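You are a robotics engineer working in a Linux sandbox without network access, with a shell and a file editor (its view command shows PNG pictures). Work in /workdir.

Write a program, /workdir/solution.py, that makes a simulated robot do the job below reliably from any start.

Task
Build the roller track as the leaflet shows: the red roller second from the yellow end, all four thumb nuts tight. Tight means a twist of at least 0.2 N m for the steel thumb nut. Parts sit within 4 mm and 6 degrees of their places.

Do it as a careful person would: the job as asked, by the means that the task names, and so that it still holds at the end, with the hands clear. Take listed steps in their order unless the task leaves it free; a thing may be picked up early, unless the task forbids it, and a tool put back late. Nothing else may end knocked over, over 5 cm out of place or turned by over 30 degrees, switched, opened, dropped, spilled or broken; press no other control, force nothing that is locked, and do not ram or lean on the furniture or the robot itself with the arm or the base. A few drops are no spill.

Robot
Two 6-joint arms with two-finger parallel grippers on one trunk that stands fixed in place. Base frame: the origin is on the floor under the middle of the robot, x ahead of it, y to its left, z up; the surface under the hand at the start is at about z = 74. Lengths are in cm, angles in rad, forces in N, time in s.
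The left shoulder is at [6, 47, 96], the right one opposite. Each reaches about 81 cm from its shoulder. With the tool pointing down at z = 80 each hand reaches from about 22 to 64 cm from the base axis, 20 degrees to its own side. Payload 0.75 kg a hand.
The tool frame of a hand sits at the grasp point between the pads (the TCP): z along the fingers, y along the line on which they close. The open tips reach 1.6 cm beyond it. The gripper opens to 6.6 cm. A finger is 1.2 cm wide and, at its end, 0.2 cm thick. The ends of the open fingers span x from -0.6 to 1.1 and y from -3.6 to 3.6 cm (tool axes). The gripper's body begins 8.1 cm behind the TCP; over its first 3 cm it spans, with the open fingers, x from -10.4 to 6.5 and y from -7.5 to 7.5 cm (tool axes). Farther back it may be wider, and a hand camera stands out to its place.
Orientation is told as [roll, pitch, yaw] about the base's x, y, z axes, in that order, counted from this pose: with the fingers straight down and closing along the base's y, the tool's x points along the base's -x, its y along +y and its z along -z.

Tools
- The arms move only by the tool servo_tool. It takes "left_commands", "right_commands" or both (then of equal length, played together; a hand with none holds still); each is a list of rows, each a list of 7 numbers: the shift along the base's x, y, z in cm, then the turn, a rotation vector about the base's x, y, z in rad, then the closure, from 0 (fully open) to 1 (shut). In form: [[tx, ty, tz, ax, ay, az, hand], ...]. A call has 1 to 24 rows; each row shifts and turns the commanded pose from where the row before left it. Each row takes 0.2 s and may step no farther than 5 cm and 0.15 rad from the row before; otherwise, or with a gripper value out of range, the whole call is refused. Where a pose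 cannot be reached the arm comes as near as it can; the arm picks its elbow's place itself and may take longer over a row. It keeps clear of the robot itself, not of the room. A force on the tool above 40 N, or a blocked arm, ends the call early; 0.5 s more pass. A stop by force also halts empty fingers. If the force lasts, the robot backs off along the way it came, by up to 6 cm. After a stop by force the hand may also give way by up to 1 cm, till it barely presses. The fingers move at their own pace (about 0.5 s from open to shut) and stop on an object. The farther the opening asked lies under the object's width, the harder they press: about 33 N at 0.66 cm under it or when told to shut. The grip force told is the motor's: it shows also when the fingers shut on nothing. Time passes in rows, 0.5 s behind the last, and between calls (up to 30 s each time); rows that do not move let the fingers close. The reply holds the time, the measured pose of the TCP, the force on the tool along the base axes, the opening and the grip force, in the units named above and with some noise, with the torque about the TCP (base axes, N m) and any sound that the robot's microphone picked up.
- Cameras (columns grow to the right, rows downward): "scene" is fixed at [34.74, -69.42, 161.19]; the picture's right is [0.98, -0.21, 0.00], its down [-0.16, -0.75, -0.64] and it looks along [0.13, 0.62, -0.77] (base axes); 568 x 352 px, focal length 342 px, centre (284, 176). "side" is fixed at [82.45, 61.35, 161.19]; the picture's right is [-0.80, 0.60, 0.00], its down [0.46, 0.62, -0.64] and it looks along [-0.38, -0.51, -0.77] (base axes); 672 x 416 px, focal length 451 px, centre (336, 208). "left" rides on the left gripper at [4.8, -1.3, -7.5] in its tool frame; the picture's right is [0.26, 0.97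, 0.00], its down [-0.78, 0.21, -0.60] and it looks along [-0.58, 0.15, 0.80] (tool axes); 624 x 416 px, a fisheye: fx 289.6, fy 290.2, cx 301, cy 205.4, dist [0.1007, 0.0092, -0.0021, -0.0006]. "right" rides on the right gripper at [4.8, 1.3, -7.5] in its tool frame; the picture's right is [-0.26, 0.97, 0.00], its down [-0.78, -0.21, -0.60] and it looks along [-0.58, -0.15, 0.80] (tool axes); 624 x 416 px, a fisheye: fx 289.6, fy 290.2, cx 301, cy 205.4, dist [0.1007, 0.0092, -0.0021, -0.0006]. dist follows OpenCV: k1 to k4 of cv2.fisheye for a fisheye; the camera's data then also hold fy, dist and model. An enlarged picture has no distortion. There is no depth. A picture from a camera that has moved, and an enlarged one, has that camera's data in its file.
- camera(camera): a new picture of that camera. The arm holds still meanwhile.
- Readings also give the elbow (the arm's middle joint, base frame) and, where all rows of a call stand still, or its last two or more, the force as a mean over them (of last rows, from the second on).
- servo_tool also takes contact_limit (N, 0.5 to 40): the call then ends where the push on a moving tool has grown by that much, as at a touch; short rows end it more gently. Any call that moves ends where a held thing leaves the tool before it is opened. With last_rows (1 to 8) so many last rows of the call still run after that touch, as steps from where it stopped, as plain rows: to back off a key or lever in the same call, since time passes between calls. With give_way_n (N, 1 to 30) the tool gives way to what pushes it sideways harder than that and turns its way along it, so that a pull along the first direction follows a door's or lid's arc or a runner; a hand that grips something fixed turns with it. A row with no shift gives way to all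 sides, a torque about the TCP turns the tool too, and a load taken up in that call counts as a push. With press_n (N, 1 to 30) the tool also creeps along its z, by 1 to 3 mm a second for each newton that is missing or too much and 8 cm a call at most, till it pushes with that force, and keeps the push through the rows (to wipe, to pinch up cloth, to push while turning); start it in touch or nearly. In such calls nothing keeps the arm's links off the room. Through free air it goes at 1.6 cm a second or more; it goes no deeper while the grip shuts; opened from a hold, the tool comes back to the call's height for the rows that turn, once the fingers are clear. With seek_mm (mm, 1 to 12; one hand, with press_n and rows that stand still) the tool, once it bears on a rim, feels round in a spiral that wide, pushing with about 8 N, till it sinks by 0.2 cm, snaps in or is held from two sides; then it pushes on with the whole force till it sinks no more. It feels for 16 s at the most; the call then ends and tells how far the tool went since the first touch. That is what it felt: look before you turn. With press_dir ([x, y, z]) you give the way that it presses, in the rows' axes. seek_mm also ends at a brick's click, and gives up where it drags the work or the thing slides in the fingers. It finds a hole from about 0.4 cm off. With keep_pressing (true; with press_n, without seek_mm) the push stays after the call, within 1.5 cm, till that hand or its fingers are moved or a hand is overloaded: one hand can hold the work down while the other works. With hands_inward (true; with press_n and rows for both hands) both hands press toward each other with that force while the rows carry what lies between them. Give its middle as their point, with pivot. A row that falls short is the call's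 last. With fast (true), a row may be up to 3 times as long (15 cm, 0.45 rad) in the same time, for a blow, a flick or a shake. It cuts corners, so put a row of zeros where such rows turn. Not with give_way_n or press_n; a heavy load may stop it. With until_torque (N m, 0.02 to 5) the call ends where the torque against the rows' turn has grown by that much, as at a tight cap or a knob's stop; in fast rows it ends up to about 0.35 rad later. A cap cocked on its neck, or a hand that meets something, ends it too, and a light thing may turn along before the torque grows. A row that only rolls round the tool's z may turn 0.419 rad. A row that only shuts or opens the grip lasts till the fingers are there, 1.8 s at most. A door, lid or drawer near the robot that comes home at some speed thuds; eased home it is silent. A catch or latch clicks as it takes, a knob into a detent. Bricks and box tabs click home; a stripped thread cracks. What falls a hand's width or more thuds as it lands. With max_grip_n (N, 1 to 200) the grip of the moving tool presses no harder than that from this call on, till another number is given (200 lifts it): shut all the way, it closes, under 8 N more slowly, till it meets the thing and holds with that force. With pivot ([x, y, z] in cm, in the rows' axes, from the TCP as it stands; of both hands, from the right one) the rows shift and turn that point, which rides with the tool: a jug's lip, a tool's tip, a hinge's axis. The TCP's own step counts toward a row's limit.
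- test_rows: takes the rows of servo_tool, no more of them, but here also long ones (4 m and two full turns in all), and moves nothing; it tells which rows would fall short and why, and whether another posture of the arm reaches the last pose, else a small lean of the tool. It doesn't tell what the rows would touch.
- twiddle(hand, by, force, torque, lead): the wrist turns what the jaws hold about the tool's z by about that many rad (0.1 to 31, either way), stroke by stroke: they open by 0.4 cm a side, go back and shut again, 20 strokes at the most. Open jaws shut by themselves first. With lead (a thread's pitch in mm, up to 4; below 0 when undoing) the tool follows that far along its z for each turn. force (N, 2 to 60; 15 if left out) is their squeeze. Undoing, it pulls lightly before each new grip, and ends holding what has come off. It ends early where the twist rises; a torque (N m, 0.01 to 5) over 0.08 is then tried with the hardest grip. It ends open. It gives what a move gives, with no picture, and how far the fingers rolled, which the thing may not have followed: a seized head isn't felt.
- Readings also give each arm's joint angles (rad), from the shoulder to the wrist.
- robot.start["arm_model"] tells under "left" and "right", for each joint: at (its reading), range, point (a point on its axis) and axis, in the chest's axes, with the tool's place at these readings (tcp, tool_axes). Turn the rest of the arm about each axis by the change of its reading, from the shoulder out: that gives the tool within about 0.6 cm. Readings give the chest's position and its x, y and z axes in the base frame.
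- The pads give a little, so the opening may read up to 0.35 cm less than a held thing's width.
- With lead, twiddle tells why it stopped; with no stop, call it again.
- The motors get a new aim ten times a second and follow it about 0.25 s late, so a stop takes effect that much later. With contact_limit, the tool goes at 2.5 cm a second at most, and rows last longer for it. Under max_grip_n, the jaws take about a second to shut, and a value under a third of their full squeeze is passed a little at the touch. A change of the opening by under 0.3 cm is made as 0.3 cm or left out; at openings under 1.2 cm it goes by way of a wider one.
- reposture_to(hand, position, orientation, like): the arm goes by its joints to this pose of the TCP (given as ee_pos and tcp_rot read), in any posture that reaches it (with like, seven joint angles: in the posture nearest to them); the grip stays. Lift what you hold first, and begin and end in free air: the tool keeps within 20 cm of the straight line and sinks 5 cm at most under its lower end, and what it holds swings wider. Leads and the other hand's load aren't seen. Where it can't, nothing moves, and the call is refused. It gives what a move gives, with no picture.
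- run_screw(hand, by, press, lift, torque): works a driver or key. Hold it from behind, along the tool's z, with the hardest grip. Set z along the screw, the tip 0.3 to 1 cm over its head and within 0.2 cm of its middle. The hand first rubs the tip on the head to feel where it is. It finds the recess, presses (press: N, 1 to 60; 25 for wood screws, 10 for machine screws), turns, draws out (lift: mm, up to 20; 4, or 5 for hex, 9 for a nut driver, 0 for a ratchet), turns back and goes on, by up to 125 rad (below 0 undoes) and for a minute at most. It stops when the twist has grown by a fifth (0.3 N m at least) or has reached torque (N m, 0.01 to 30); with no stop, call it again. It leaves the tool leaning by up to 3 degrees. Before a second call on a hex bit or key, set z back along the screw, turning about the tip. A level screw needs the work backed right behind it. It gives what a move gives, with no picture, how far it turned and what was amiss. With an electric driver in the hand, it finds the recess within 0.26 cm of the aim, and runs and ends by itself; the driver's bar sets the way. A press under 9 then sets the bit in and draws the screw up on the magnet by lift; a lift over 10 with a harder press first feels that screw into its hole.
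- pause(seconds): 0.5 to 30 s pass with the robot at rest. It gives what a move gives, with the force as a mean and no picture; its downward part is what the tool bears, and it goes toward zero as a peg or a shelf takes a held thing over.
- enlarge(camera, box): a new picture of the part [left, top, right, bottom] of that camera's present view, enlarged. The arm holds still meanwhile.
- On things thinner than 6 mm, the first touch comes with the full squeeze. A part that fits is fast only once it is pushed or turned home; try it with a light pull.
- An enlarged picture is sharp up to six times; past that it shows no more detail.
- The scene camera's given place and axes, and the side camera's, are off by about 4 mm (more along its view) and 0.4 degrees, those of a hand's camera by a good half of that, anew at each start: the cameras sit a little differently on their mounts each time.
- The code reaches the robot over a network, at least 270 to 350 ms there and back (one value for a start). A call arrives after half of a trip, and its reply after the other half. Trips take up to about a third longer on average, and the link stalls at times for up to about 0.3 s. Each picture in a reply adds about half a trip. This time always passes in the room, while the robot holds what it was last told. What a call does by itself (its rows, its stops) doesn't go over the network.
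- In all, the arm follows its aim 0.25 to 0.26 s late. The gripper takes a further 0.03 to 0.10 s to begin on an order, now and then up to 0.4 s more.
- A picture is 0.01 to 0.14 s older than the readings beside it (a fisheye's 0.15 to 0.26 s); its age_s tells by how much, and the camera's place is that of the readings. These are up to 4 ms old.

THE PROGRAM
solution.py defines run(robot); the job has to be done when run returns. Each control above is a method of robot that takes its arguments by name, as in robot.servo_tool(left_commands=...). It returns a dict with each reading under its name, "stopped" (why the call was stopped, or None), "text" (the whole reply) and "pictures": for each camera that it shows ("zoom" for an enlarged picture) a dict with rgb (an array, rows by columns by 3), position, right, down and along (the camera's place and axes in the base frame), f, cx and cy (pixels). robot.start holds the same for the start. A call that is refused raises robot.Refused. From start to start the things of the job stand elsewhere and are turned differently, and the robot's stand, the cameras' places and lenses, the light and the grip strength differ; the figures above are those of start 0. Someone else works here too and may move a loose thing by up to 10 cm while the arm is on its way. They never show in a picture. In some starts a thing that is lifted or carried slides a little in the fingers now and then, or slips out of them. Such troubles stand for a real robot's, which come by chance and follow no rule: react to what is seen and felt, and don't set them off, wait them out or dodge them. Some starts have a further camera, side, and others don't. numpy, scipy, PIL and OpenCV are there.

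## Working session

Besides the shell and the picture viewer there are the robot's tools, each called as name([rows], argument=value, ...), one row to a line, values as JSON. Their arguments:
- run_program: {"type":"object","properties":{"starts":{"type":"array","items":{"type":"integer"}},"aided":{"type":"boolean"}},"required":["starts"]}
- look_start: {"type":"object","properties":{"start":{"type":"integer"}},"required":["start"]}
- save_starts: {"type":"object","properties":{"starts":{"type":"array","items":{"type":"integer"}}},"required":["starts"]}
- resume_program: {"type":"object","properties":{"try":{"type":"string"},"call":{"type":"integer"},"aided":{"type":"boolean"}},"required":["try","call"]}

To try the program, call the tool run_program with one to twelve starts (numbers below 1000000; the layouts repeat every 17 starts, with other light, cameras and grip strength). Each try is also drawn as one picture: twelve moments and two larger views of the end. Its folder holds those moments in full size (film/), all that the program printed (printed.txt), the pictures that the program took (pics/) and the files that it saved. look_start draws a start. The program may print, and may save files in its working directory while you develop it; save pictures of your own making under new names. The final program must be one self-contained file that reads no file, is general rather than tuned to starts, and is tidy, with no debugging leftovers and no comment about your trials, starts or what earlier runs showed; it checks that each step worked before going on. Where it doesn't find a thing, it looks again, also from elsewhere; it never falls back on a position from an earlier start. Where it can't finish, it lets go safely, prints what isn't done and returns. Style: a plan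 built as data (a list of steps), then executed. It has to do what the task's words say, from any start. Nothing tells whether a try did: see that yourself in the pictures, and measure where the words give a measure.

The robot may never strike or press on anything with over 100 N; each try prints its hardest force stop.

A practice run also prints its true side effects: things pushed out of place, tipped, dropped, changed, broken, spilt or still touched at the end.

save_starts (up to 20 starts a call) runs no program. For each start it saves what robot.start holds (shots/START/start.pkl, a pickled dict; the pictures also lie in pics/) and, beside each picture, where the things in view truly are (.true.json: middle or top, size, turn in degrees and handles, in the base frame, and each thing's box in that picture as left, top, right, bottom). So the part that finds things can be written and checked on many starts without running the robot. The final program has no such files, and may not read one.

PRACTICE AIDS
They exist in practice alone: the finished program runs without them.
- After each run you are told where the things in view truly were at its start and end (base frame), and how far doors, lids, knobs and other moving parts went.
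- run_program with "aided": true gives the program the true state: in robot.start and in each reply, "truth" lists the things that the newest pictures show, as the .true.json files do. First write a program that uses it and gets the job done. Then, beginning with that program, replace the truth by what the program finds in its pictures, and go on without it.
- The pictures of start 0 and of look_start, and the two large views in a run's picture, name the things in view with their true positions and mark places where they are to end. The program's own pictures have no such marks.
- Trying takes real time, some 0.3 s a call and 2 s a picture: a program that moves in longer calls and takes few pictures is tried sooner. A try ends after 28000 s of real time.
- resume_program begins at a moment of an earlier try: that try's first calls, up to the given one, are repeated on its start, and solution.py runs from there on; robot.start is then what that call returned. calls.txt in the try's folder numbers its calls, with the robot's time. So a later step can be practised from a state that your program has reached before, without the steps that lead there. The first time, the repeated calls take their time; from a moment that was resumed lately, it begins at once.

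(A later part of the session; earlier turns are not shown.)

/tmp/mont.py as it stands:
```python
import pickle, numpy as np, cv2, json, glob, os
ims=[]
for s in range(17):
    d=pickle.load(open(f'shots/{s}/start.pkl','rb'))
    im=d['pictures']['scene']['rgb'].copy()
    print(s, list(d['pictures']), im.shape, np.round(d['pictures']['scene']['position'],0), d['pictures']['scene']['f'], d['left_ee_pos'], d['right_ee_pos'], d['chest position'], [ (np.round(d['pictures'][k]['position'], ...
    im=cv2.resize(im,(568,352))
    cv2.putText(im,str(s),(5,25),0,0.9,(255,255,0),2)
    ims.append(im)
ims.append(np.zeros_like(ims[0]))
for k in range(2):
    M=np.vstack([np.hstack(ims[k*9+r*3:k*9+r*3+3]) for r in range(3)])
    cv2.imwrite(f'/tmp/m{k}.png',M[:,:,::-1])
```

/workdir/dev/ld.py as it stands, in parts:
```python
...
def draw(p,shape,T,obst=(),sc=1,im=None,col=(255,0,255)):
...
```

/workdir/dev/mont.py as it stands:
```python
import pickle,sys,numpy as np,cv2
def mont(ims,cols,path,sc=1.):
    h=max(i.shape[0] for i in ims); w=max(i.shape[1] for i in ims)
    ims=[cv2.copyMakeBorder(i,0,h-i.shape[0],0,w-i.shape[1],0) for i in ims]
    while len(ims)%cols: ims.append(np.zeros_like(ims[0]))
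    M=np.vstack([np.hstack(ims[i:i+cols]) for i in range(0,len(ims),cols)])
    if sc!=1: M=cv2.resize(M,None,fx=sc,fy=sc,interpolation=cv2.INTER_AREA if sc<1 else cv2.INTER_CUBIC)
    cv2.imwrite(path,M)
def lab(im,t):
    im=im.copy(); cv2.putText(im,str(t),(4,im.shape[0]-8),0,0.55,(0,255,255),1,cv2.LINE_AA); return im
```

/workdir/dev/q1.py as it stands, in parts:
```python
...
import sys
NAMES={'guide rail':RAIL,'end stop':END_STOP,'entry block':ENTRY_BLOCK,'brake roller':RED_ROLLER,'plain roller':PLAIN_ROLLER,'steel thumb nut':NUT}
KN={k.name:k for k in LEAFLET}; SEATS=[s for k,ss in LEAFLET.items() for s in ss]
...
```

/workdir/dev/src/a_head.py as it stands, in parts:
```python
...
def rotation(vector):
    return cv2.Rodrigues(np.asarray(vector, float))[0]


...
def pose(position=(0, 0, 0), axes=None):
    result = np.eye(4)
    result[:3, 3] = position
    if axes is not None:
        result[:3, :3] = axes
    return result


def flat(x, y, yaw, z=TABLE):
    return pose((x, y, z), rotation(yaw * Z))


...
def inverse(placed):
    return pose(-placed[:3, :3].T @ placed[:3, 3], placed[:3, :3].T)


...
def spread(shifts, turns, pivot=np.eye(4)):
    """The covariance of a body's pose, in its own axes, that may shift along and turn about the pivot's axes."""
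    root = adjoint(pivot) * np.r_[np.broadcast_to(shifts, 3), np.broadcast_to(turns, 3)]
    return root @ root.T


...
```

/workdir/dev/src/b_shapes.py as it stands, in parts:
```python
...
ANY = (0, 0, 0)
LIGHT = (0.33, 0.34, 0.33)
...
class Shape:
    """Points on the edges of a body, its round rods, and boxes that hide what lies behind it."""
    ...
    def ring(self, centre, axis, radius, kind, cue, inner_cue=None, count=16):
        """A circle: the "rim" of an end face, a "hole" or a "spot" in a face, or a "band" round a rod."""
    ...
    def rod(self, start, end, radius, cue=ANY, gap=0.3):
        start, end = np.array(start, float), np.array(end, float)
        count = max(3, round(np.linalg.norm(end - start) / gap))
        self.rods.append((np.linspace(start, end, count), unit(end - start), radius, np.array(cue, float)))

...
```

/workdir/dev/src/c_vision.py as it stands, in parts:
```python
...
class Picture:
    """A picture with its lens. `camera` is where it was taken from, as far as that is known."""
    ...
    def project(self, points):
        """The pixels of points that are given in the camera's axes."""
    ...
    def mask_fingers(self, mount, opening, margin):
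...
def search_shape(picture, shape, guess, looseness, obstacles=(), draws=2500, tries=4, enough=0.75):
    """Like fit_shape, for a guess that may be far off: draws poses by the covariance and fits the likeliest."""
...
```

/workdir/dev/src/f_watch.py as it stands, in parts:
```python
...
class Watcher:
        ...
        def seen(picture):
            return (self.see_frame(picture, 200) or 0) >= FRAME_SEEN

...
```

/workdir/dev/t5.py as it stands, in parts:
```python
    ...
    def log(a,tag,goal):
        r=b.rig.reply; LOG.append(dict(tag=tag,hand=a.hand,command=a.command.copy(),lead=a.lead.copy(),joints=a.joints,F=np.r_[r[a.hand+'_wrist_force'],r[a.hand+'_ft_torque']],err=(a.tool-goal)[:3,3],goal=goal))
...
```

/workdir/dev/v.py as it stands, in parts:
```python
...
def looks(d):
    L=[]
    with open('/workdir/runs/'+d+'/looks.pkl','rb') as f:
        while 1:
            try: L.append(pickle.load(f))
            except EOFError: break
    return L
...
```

```bash
cd /workdir/runs; grep -h "insert\|pressed" 017_start20[134]/report.txt | sed 's/00000000000*[0-9]//; s/9999999999*[0-9]//' | awk '{$1="";$2=""; print}' | cut -d'[' -f1,2 | sed 's/ insert //; s/plain roller/pr/; s/thumb nut/nut/' | tr '\n' '|' | sed 's/ pressed \([0-9. ]*\)|/ => \1\n/g' | cut -c1-220
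```

```text
 red roller 0.3 0.15 0.16 [ 0.5 -0.1] | red roller -0.2 0.15 0.3 [ 1.8 -0.4] |  => 0.22 0.001
 pr 0.3 0.15 -0.01 [-0.1 -0.2] | pr -0.2 0.15 0.31 [-0.4 0.1] |  => 0.17 0.003
 pr 0.3 0.15 -0.1 [-1.2 0.2] | pr -0.2 0.15 0.31 [-0.7 0.9] |  => 0.18 0.000
 pr 0.3 0.15 0.25 [1.7 0.7] | pr -0.2 0.15 0.33 [1.9 0.6] |  => 0.23 0.009
 pr 0.3 0.15 0.13 [-2.3 0.3] | pr -0.2 0.15 0.3 [-2.1 0.1] |  => 0.23 0.004
 pr 0.3 0.15 0.21 [ 1.6 -0.4] | pr -0.2 0.15 0.35 [ 1.8 -0.3] |  => 0.24 0.002
 end stop 1.5 0.15 0.76 [2.6 2. ] | end stop 1.5 0.25 0.75 [3.2 2.8] | end stop 1.5 0.35 0.74 [3.4 2.9] | end stop 1.5 None 0.73 [3.5 2.3] | end stop 1.5 0.15 0.76 [2.8 0.3] | end stop 1.5 0.25 0.76 [2.6 0.8] | end stop 
 entry block 1.5 0.15 0.15 [ 0.7 -0.4] | entry block -0.2 0.15 0.23 [ 0.6 -0.1] |  => 0.17 0.013
 rail 2.5 0.15 0.15 [-0.8 1.1] | rail -0.2 0.15 0.3 [-1. 0.2] |  => 0.12 0.002
 rail 2.5 0.15 0.08 [-0. -0.7] | rail -0.2 0.15 0.27 [ 0.4 -0.8] |  => 0.06 0.006
 nut -0.2 0.15 0.32 [0.2 0. ] |  => 0.10 0.017
 nut -0.2 0.15 0.36 [0.6 0.1] |  => 0.18 0.024
 nut -0.2 0.15 0.69 [0.9 1.4] | nut -0.2 0.25 0.32 [0.7 0.5] |  => 0.14 0.006
 nut -0.2 0.15 0.31 [0.5 0.3] |  => 0.15 0.012
 red roller 0.3 0.15 0.14 [ 0.8 -0.1] | red roller -0.2 0.15 0.27 [ 1.1 -0.6] |  => 0.15 0.001
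 pr 0.3 0.15 -0.09 [-1. -0.] | pr -0.2 0.15 0.31 [-0.1 0.8] |  => 0.16 0.004
 pr 0.3 0.15 0.17 [0.2 0.2] | pr -0.2 0.15 0.28 [-0. 0.5] |  => 0.08 0.003
 pr 0.3 0.15 -0.08 [0.6 0.1] | pr -0.2 0.15 0.28 [1. 0.3] |  => 0.13 0.003
 pr 0.3 0.15 -0.05 [ 0.4 -0.7] | pr -0.2 0.15 0.29 [ 0.6 -0.8] |  => 0.13 0.001
 pr 0.3 0.15 0.07 [ 0.4 -0.8] | pr -0.2 0.15 0.28 [ 0.5 -0.9] |  => 0.14 0.001
 end stop 1.5 0.15 0.07 [ 0. -0.5] | end stop -0.2 0.15 0.22 [ 0.2 -0.1] |  => 0.03 0.009
 entry block 1.5 0.15 -0.08 [-0.2 -0.4] | entry block -0.2 0.15 0.13 [-0. -0.6] |  => 0.10 0.017
 rail 2.5 0.15 0.21 [ 0.1 -0.1] | rail -0.2 0.15 0.22 [ 0.2 -0.2] |  => 0.07 0.011
 rail 2.5 0.15 0.85 [0.4 0.6] | rail 2.5 0.25 0.33 [ 0.1 -0.7] | rail -0.2 0.15 0.46 [-0.2 -0.1] | rail -0.2 0.25 0.42 [-0.1 0.1] |  => 0.23 0.021
 nut -0.2 0.15 0.23 [0.6 0.1] |  => 0.09 0.014
 nut -0.2 0.15 0.27 [-0.1 -0.2] |  => 0.08 0.008
 nut -0.2 0.15 0.27 [-1. -0.1] |  => 0.17 0.003
 nut -0.2 0.15 0.24 [-0. -0.] |  => 0.03 0.011
 red roller 0.3 0.15 0.06 [1.5 0. ] | red roller -0.2 0.15 0.21 [ 1.8 -0.2] |  => 0.18 0.001
 pr 0.3 0.15 0.11 [1.6 0.5] | pr -0.2 0.15 0.32 [1.6 0.4] |  => 0.22 0.005
 pr 0.3 0.15 -0.08 [-0.8 0.6] | pr -0.2 0.15 0.33 [-0.7 0.7] |  => 0.19 0.003
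 pr 0.3 0.15 -0.01 [-1.9 -0.3] | pr -0.2 0.15 0.24 [-0.8 0.2] |  => 0.11 0.001
 pr 0.3 0.15 0.43 [ 2.1 -1.2] | pr 0.3 0.25 0.09 [ 0.2 -0.4] | pr -0.2 0.15 0.51 [ 1.1 -0.4] | pr -0.2 0.25 0.29 [1. 0.1] |  => 0.14 0.001
 pr 0.3 0.15 0.2 [ 0.9 -0.7] | pr -0.2 0.15 0.32 [ 1.5 -0.7] |  => 0.20 0.002
 end stop 1.5 0.15 0.16 [-0.7 -0.7] | end stop -0.2 0.15 0.29 [-0.6 -0.5] |  => 0.16 0.008
 entry block 1.5 0.15 0.86 [ 2.4 -1.3] | entry block 1.5 0.25 0.86 [ 3.1 -2.9] | entry block 1.5 0.35 0.83 [ 2.7 -2.5] | entry block 1.5 None 0.82 [ 3.5 -2.3] | entry block 1.5 0.15 0.74 [ 2.6 -2.7] | entry block 1.5 0.2
 rail 2.5 0.15 0.01 [-0.7 -0.4] | rail -0.2 0.15 0.26 [0. 0.8] |  => 0.04 0.004
 rail 2.5 0.15 0.69 [ 1.7 -0.9] | rail 2.5 0.25 0.68 [ 1.7 -1. ] | rail 2.5 0.35 -0.06 [ 0.9 -0.9] | rail -0.2 0.15 0.3 [ 1. -0.8] |  => 0.28 0.006
 nut -0.2 0.15 0.73 [ 1. -1.] | nut -0.2 0.25 0.3 [ 0.2 -0.2] |  => 0.13 0.016
 nut -0.2 0.15 0.89 [ 2.1 -1.3] | nut -0.2 0.25 0.89 [ 2.4 -1.7] | nut -0.2 0.35 0.88 [ 3. -1.9] | nut -0.2 None 0.87 [ 3.2 -1.4] | nut -0.2 0.15 0.95 [-0.3 -1.2] | nut -0.2 0.25 0.94 [ 1.1 -1.7] | nut -0.2 0.35 0.94 [ 1
 nut -0.2 0.15 0.33 [0.1 0.9] |  => 0.17 0.015
 nut -0.2 0.15 0.33 [-0.5 -0.2] |  => 0.18 0.004
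```

```bash
cd /workdir/dev; python v.py 017_start202:210r,300r,172r,179r 2 2 "(130,30,470,300)"; python - <<'E'
from v import *
L={m['call']:m for m in looks('017_start202')}
print([t for t in L[210]['truth'] if 'nut' in t['name']])
print([t for t in L[172]['truth'] if 'nut' in t['name']])
E
```

```text
[{'name': 'steel thumb nut', 'centre': [30.9, 34.6, 74.7], 'size': [2.5, 2.5, 1.5], 'yaw': -167.0, 'tilt': 0, 'foot_top_z': [74.0, 75.5]}, {'name': 'steel thumb nut', 'centre': [44.5, -46.4, 74.7], 'size': [2.5, 2.5, 1.5], 'yaw': 106.0, 'tilt': 0, 'foot_top_z': [74.0, 75.5]}, {'name': 'steel thumb nut', 'centre': [26.2, -3.8, 75.3], 'size': [2.5, 2.5, 1.5], 'yaw': -82.0, 'tilt': 90, 'foot_top_z': [73.5, 77.0]}, {'name': 'steel thumb nut', 'centre': [40.2, -30.0, 74.7], 'size': [2.5, 2.5, 1.5], 'yaw': -122.0, 'tilt': 0, 'foot_top_z': [74.0, 75.5]}]
[{'name': 'steel thumb nut', 'centre': [30.9, 34.6, 74.7], 'size': [2.5, 2.5, 1.5], 'yaw': -167.0, 'tilt': 0, 'foot_top_z': [74.0, 75.5]}, {'name': 'steel thumb nut', 'centre': [44.5, -46.4, 74.7], 'size': [2.5, 2.5, 1.5], 'yaw': 106.0, 'tilt': 0, 'foot_top_z': [74.0, 75.5]}, {'name': 'steel thumb nut', 'centre': [32.9, 0.2, 74.7], 'size': [2.5, 2.5, 1.5], 'yaw': -46.0, 'tilt': 0, 'foot_top_z': [74.0, 75.5]}, {'name': 'steel thumb nut', 'centre': [40.2, -30.0, 74.7], 'size': [2.5, 2.5, 1.5], 'yaw': -122.0, 'tilt': 0, 'foot_top_z': [74.0, 75.5]}]
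```

View /tmp/v.png

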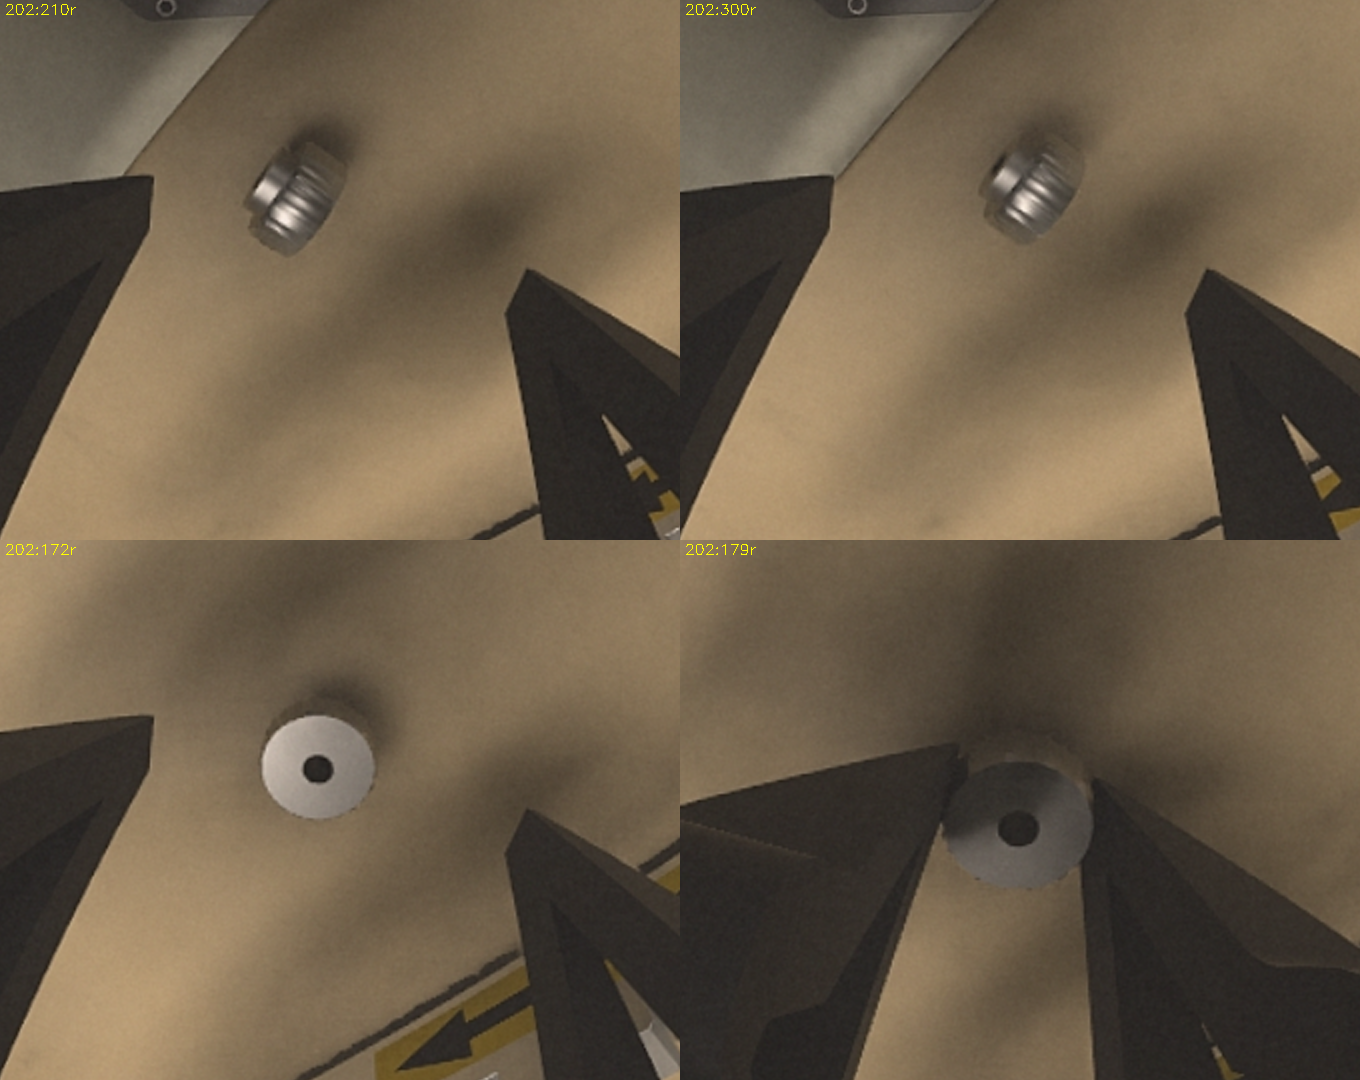

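```bash
cd /workdir/dev; cat > q4.py <<'E'
from ld import *
from v import looks
def pic(m):
    s=dict(m['shot']); s['rgb']=cv2.imdecode(s['rgb'],1); p=Picture(s); p.mask_fingers(m['mount'],m['opening'],0.03); p.hand=m['hand']; p.joints=m['joints']; p.fits=[]; return p
def nut2(rd=1.2,zd=-0.2,rc=0.62,top=0.71,bot=-0.71):
    shape = Shape()
    shape.ring(top * Z, Z, rd-0.03, "rim", ANY, count=48)
    shape.ring(top * Z, Z, 0.3, "hole", LIGHT, count=24)
    shape.rod((zd+0.1) * Z, (top-0.15) * Z, rd,gap=.15)
    shape.ring(zd * Z, -Z, rd-0.03, "rim", ANY, count=36)
    shape.rod((bot+.08) * Z, (zd-0.08) * Z, rc,gap=.12)
    shape.ring(bot * Z, -Z, rc, "rim", ANY, count=24)
    shape.ring(bot * Z, -Z, 0.3, "hole", LIGHT, count=16)
    shape.boxes+=[((-0.83, -0.83, zd), (0.83, 0.83, top)),((-1.1, -0.45, zd), (1.1, 0.45, top)),((-.45, -1.1, zd), (.45, 1.1, top)),((-.45,-.45,bot),(.45,.45,zd))]
    return shape
if __name__=='__main__':
    L={m['call']:m for m in looks('017_start202')}; ims=[]
    for c in (210,300):
        m=L[c]; p=pic(m); V=inverse(m['camera']); best=None
        for yaw in np.arange(0,6.28,.52):
            g=V@flat(26.2,-3.9,yaw,75.22)@pose(axes=rotation(np.pi/2*Y))
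            f=search_shape(p,nut2(),g,spread((.1,.5,.5),(.25,.02,.001)))
            if best is None or f.quality>best.quality: best=f
        print(best.quality,best.count,m['camera']@best.placed)
        for sh in (None,nut2()):
            im=draw(p,sh,best.placed,sc=8); u=(p.project(best.placed[:3,3])*8).astype(int); ims.append(im[u[1]-300:u[1]+300,u[0]-300:u[0]+300])
    mont(ims,2,'/tmp/v.png',0.9)
E
python q4.py; python - <<'E'
import pickle
for s in range(101,113):
    L=pickle.load(open(f'/workdir/runs/005_start{s}/log.pkl','rb'))
    print(s,[ (l['read']['left_gripper_force'],l['read']['right_gripper_force']) for l in L if l['tag']=='grip1.0'][:2],end='; ')
E
```

```text
0.5094339622641509 106 [[ 0.   -0.2   0.98 26.18]
 [ 0.    0.98  0.2  -3.61]
 [-1.   -0.    0.   75.23]
 [ 0.    0.    0.    1.  ]]
0.4485981308411215 107 [[-0.01 -0.03  1.   26.29]
 [-0.    1.    0.03 -4.02]
 [-1.    0.   -0.01 75.23]
 [ 0.    0.    0.    1.  ]]
101 [(20.3, 20.5), (20.3, 20.5)]; 102 [(24.3, 24.4), (24.3, 24.4)]; 103 [(23.4, 23.7), (23.4, 23.7)]; 104 [(20.7, 21.1), (20.7, 21.1)]; 105 [(21.3, 21.3), (21.3, 21.3)]; 106 [(24.6, 24.3), (24.6, 24.3)]; 107 [(26.3, 25.8), (26.3, 25.8)]; 108 [(23.0, 22.5), (23.0, 22.5)]; 109 [(23.9, 24.3), (23.9, 24.3)]; 110 [(25.9, 26.3), (25.9, 26.3)]; 111 [(25.4, 26.0), (25.4, 26.0)]; 112 [(26.1, 25.6), (26.1, 25.6)]; 
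```

View /tmp/v.png

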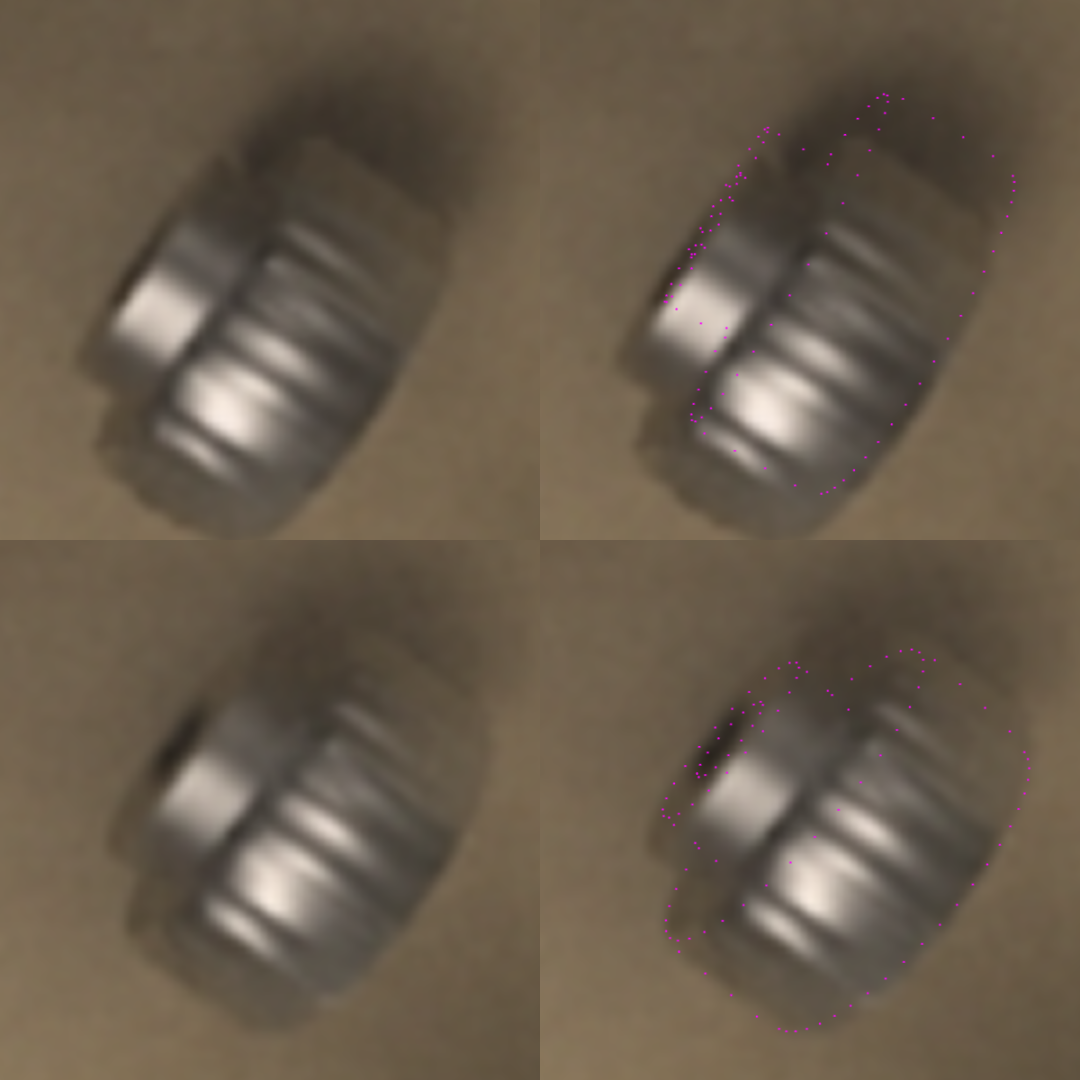

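```bash
cd /workdir/dev; cat > q5.py <<'E'
from ld import *
from v import looks
np.set_printoptions(precision=1)
for d in sys.argv[1:]:
    L=looks(d); seen={}
    for m in L:
        if not m['truth']: continue
        for t in m['truth']:
            n={'guide rail':'rail','brake roller':'red roller','steel thumb nut':'thumb nut'}.get(t['name'],t['name'])
            P=[pl[:3,3] if held is None else (m['camera']@inverse(m['mount'])@held)[:3,3] for k,pl,held,mo in m['parts'] if k==n and pl is not None]
            if n=='track frame': P=[m['frame'][:3,3]+4*Z]
            if P and m['call']>35:
                e=np.linalg.norm(np.array(P)-t['centre'],axis=1).min()
                key=(n,tuple(t['centre']))
                if e>2 and key not in seen: seen[key]=1; print(d,m['call'],n,t['centre'],'tilt',t['tilt'],'off %.1f'%e)
E
python q5.py 017_start201 017_start202 017_start203 017_start204; grep "TAKE\|TROUBLE" ../runs/017_start203/report.txt | head -14 | cut -c1-150; python - <<'E'
from v import *
L=looks('017_start203'); last={}
for m in L:
    if m['call']>215: break
    for t in m['truth']:
        if t['name'] in('entry block','end stop','track frame','brake roller'):
            if last.get(t['name'])!=t['centre']: print(m['call'],t['name'],t['centre'],t['yaw'])
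            last[t['name']]=t['centre']
E
```

```text
017_start202 185 thumb nut [26.2, -3.8, 75.3] tilt 90 off 7.8
017_start202 240 plain roller [53.2, 33.8, 76.1] tilt 0 off 5.7
017_start203 215 plain roller [52.6, 31.2, 76.1] tilt 0 off 6.2
  35   68.2 TAKE rail right 0.01 [30.2  4.6 75. ] to [ 49.5 -48.   75.1] 
  55  110.0 TAKE rail right 0.03 [ 34.3 -10.8  75.1] to [ 58.5 -54.   75.1] 
  73  139.3 TAKE end stop left 0.11 [36.7 35.8 76.3] to [28.5  1.5 76.3] 
  92  170.7 TAKE end stop right 0.00 [28.5  1.4 76.3] to [ 36.  -22.5  76.3] 
 112  205.1 TAKE thumb nut right 0.00 [ 28.1 -30.3  74.7] to [31.5 -3.  74.7] 
 129  232.1 TAKE thumb nut left 0.00 [31.3 -3.1 74.8] to [37.5 24.  74.7] 
 148  267.4 TAKE thumb nut right 0.00 [ 28.2 -20.4  74.7] to [31.5 -3.  74.7] 
 168  299.3 TAKE thumb nut left 0.00 [31.5 -2.7 74.8] to [34.5 45.  74.7] 
 213  372.5 TROUBLE draw the frame nearer the frame's way is not free
 238  412.5 TAKE end stop right 0.00 [ 36.  -22.5  76.2] to [ 36.  -22.5  76.3] 
 309  547.5 TAKE red roller left 0.17 [50.7 25.7 76. ] to [33.4 -7.5 78.2] mounting
 334  582.5 TAKE plain roller right 0.09 [ 50.2 -37.4  76. ] to [ 33.4 -12.5  78.2] mounting
 354  613.8 TAKE plain roller right 0.11 [ 53.9 -32.7  76. ] to [33.4 -2.5 78.2] mounting
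 377  646.5 TAKE plain roller right 0.12 [ 57.7 -28.   76. ] to [33.5  2.5 78.2] mounting
3 track frame [52.6, 2.0, 78.0] -87.0
3 brake roller [51.4, 25.3, 76.1] -101.0
3 end stop [37.5, 35.6, 76.3] 178.0
3 entry block [31.2, 34.3, 75.3] -14.0
81 end stop [37.4, 35.6, 76.3] 178.0
84 end stop [28.6, 1.5, 78.1] 165.0
92 end stop [28.7, 1.4, 76.3] 164.0
104 end stop [36.1, -22.7, 79.3] 134.0
112 end stop [36.2, -22.5, 76.3] 135.0
```

```bash
cd /workdir/runs; awk '$1==213' 017_start203/report.txt | grep -v "  frame" | cut -c1-120;  awk '$1==238' 017_start202/report.txt | grep -A1 "candidate.*roller" | cut -c1-120; cd ../dev; python - <<'E'
from v import *
np.set_printoptions(precision=1,suppress=True)
L={m['call']:m for m in looks('017_start203')}
print([(k,pl[:3,3]) for k,pl,h,mo in L[215]['parts'] if 'roller' in k])
print([c for c in L if 186<c<216])
E
```

```text
 213  372.5   candidate rail 0.98 [ 50. -48.]
 213  372.5   part rail q 0.93 n 283 [-0.8 -0.2  0.5  2.7 -5.8 -0.2]
 213  372.5   candidate rail 0.96 [ 58.8 -53.8]
 213  372.5   part rail q 0.98 n 287 [ 1.9 -2.9  0.7 -2.1 -4.4  3.6]
 213  372.5   candidate end stop 0.63 [ 35.8 -21.8]
 213  372.5   part end stop q 1.00 n 142 [-3.3 -5.4 -0.7 -1.3 -0.7  3.7]
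 213  372.5   candidate red roller 0.96 [51.2 25.5]
 213  372.5   part red roller q 0.87 n 137 [ 5.  -0.8  1.5  0.   3.  23.5]
 213  372.5   candidate plain roller 0.96 [ 54.2 -32.5]
 213  372.5   part plain roller q 0.86 n 134 [0.2 3.9 0.3 0.  2.4 8. ]
 213  372.5   candidate plain roller 0.96 [ 50.5 -37.8]
 213  372.5   part plain roller q 0.89 n 133 [ 4.  -0.4  1.2  0.   2.8 10. ]
 213  372.5   candidate plain roller 0.95 [ 58.2 -28. ]
 213  372.5   part plain roller q 0.88 n 127 [3.6 3.3 0.6 0.  3.2 7.6]
 213  372.5   candidate plain roller 0.86 [53.2 37.5]
 213  372.5   part plain roller q 0.89 n 138 [ 3.3  1.3  1.   0.   1.4 25.2]
 213  372.5   candidate plain roller 0.82 [63.5 -7.8]
 213  372.5   part plain roller q 0.20 n 84 [  0.4  -9.3   3.    0.   -0.6 -20.9]
 213  372.5   candidate entry block 0.96 [30.5 34.2]
 213  372.5   part entry block q 1.00 n 141 [ 0.9 -0.2  0.1  0.9  0.2 27.4]
 213  372.5   candidate thumb nut 1.00 [ 34.5 -42.2]
 213  372.5   part thumb nut q 1.00 n 78 [ 2.9 -0.4  0.2 -0.   0.1 -0. ]
 213  372.5   candidate thumb nut 1.00 [ 34.5 -32.8]
 213  372.5   part thumb nut q 1.00 n 78 [ 2.1  1.7  0.2  0.4  0.  -0. ]
 213  372.5   candidate thumb nut 1.00 [37.2 24. ]
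 213  372.5   part thumb nut q 0.95 n 78 [ 2.2  1.6 -0.2 -0.6  0.5 -0. ]
 213  372.5   candidate thumb nut 0.99 [34.5 44.8]
 213  372.5   part thumb nut q 1.00 n 78 [-0.7  1.6  0.   0.1  0.1  0. ]
 213  372.5 TROUBLE draw the frame nearer the frame's way is not free
 213  372.5 STEP free the hands
 213  372.5 STEP find the frame and the parts
 238  421.0   candidate red roller 0.95 [52.2 27.5]
 238  421.0   part red roller q 0.96 n 137 [ 3.1 -0.8  0.6  0.   2.6  6.2]
 238  421.0   candidate plain roller 0.95 [ 56.2 -23.8]
 238  421.0   part plain roller q 0.91 n 112 [ -4.6  -1.3  -0.7   0.   -0.2 -21.8]
 238  421.0   candidate plain roller 0.95 [ 56.  -29.5]
 238  421.0   part plain roller q 0.88 n 135 [ -1.8  -1.1  -1.1   0.   -2.  -14.9]
 238  421.0   candidate plain roller 0.94 [ 55.8 -35.8]
 238  421.0   part plain roller q 0.90 n 140 [ -3.8  -0.5   0.2   0.   -1.5 -16.5]
 238  421.0   candidate plain roller 0.86 [55.5 39. ]
 238  421.0   part plain roller q 0.88 n 136 [ 3.4 -0.9 -0.3  0.   2.2  6.9]
 238  421.0   candidate plain roller 0.83 [62.2 10. ]
 238  421.0   part plain roller q 0.24 n 85 [  3.2 -11.3   3.8  -0.   -0.2  -7.6]
[('red roller', array([50.8, 25.7, 76.1])), ('plain roller', array([ 50.2, -37.5,  76. ])), ('plain roller', array([ 54. , -32.8,  75.9])), ('plain roller', array([ 57.8, -28. ,  76. ])), ('plain roller', array([63.5, -7.8, 75.9])), ('plain roller', array([52.9, 37.4, 76. ]))]
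[188, 190, 192, 194, 196, 198, 200, 203, 205, 207, 209, 211, 213, 215]
```

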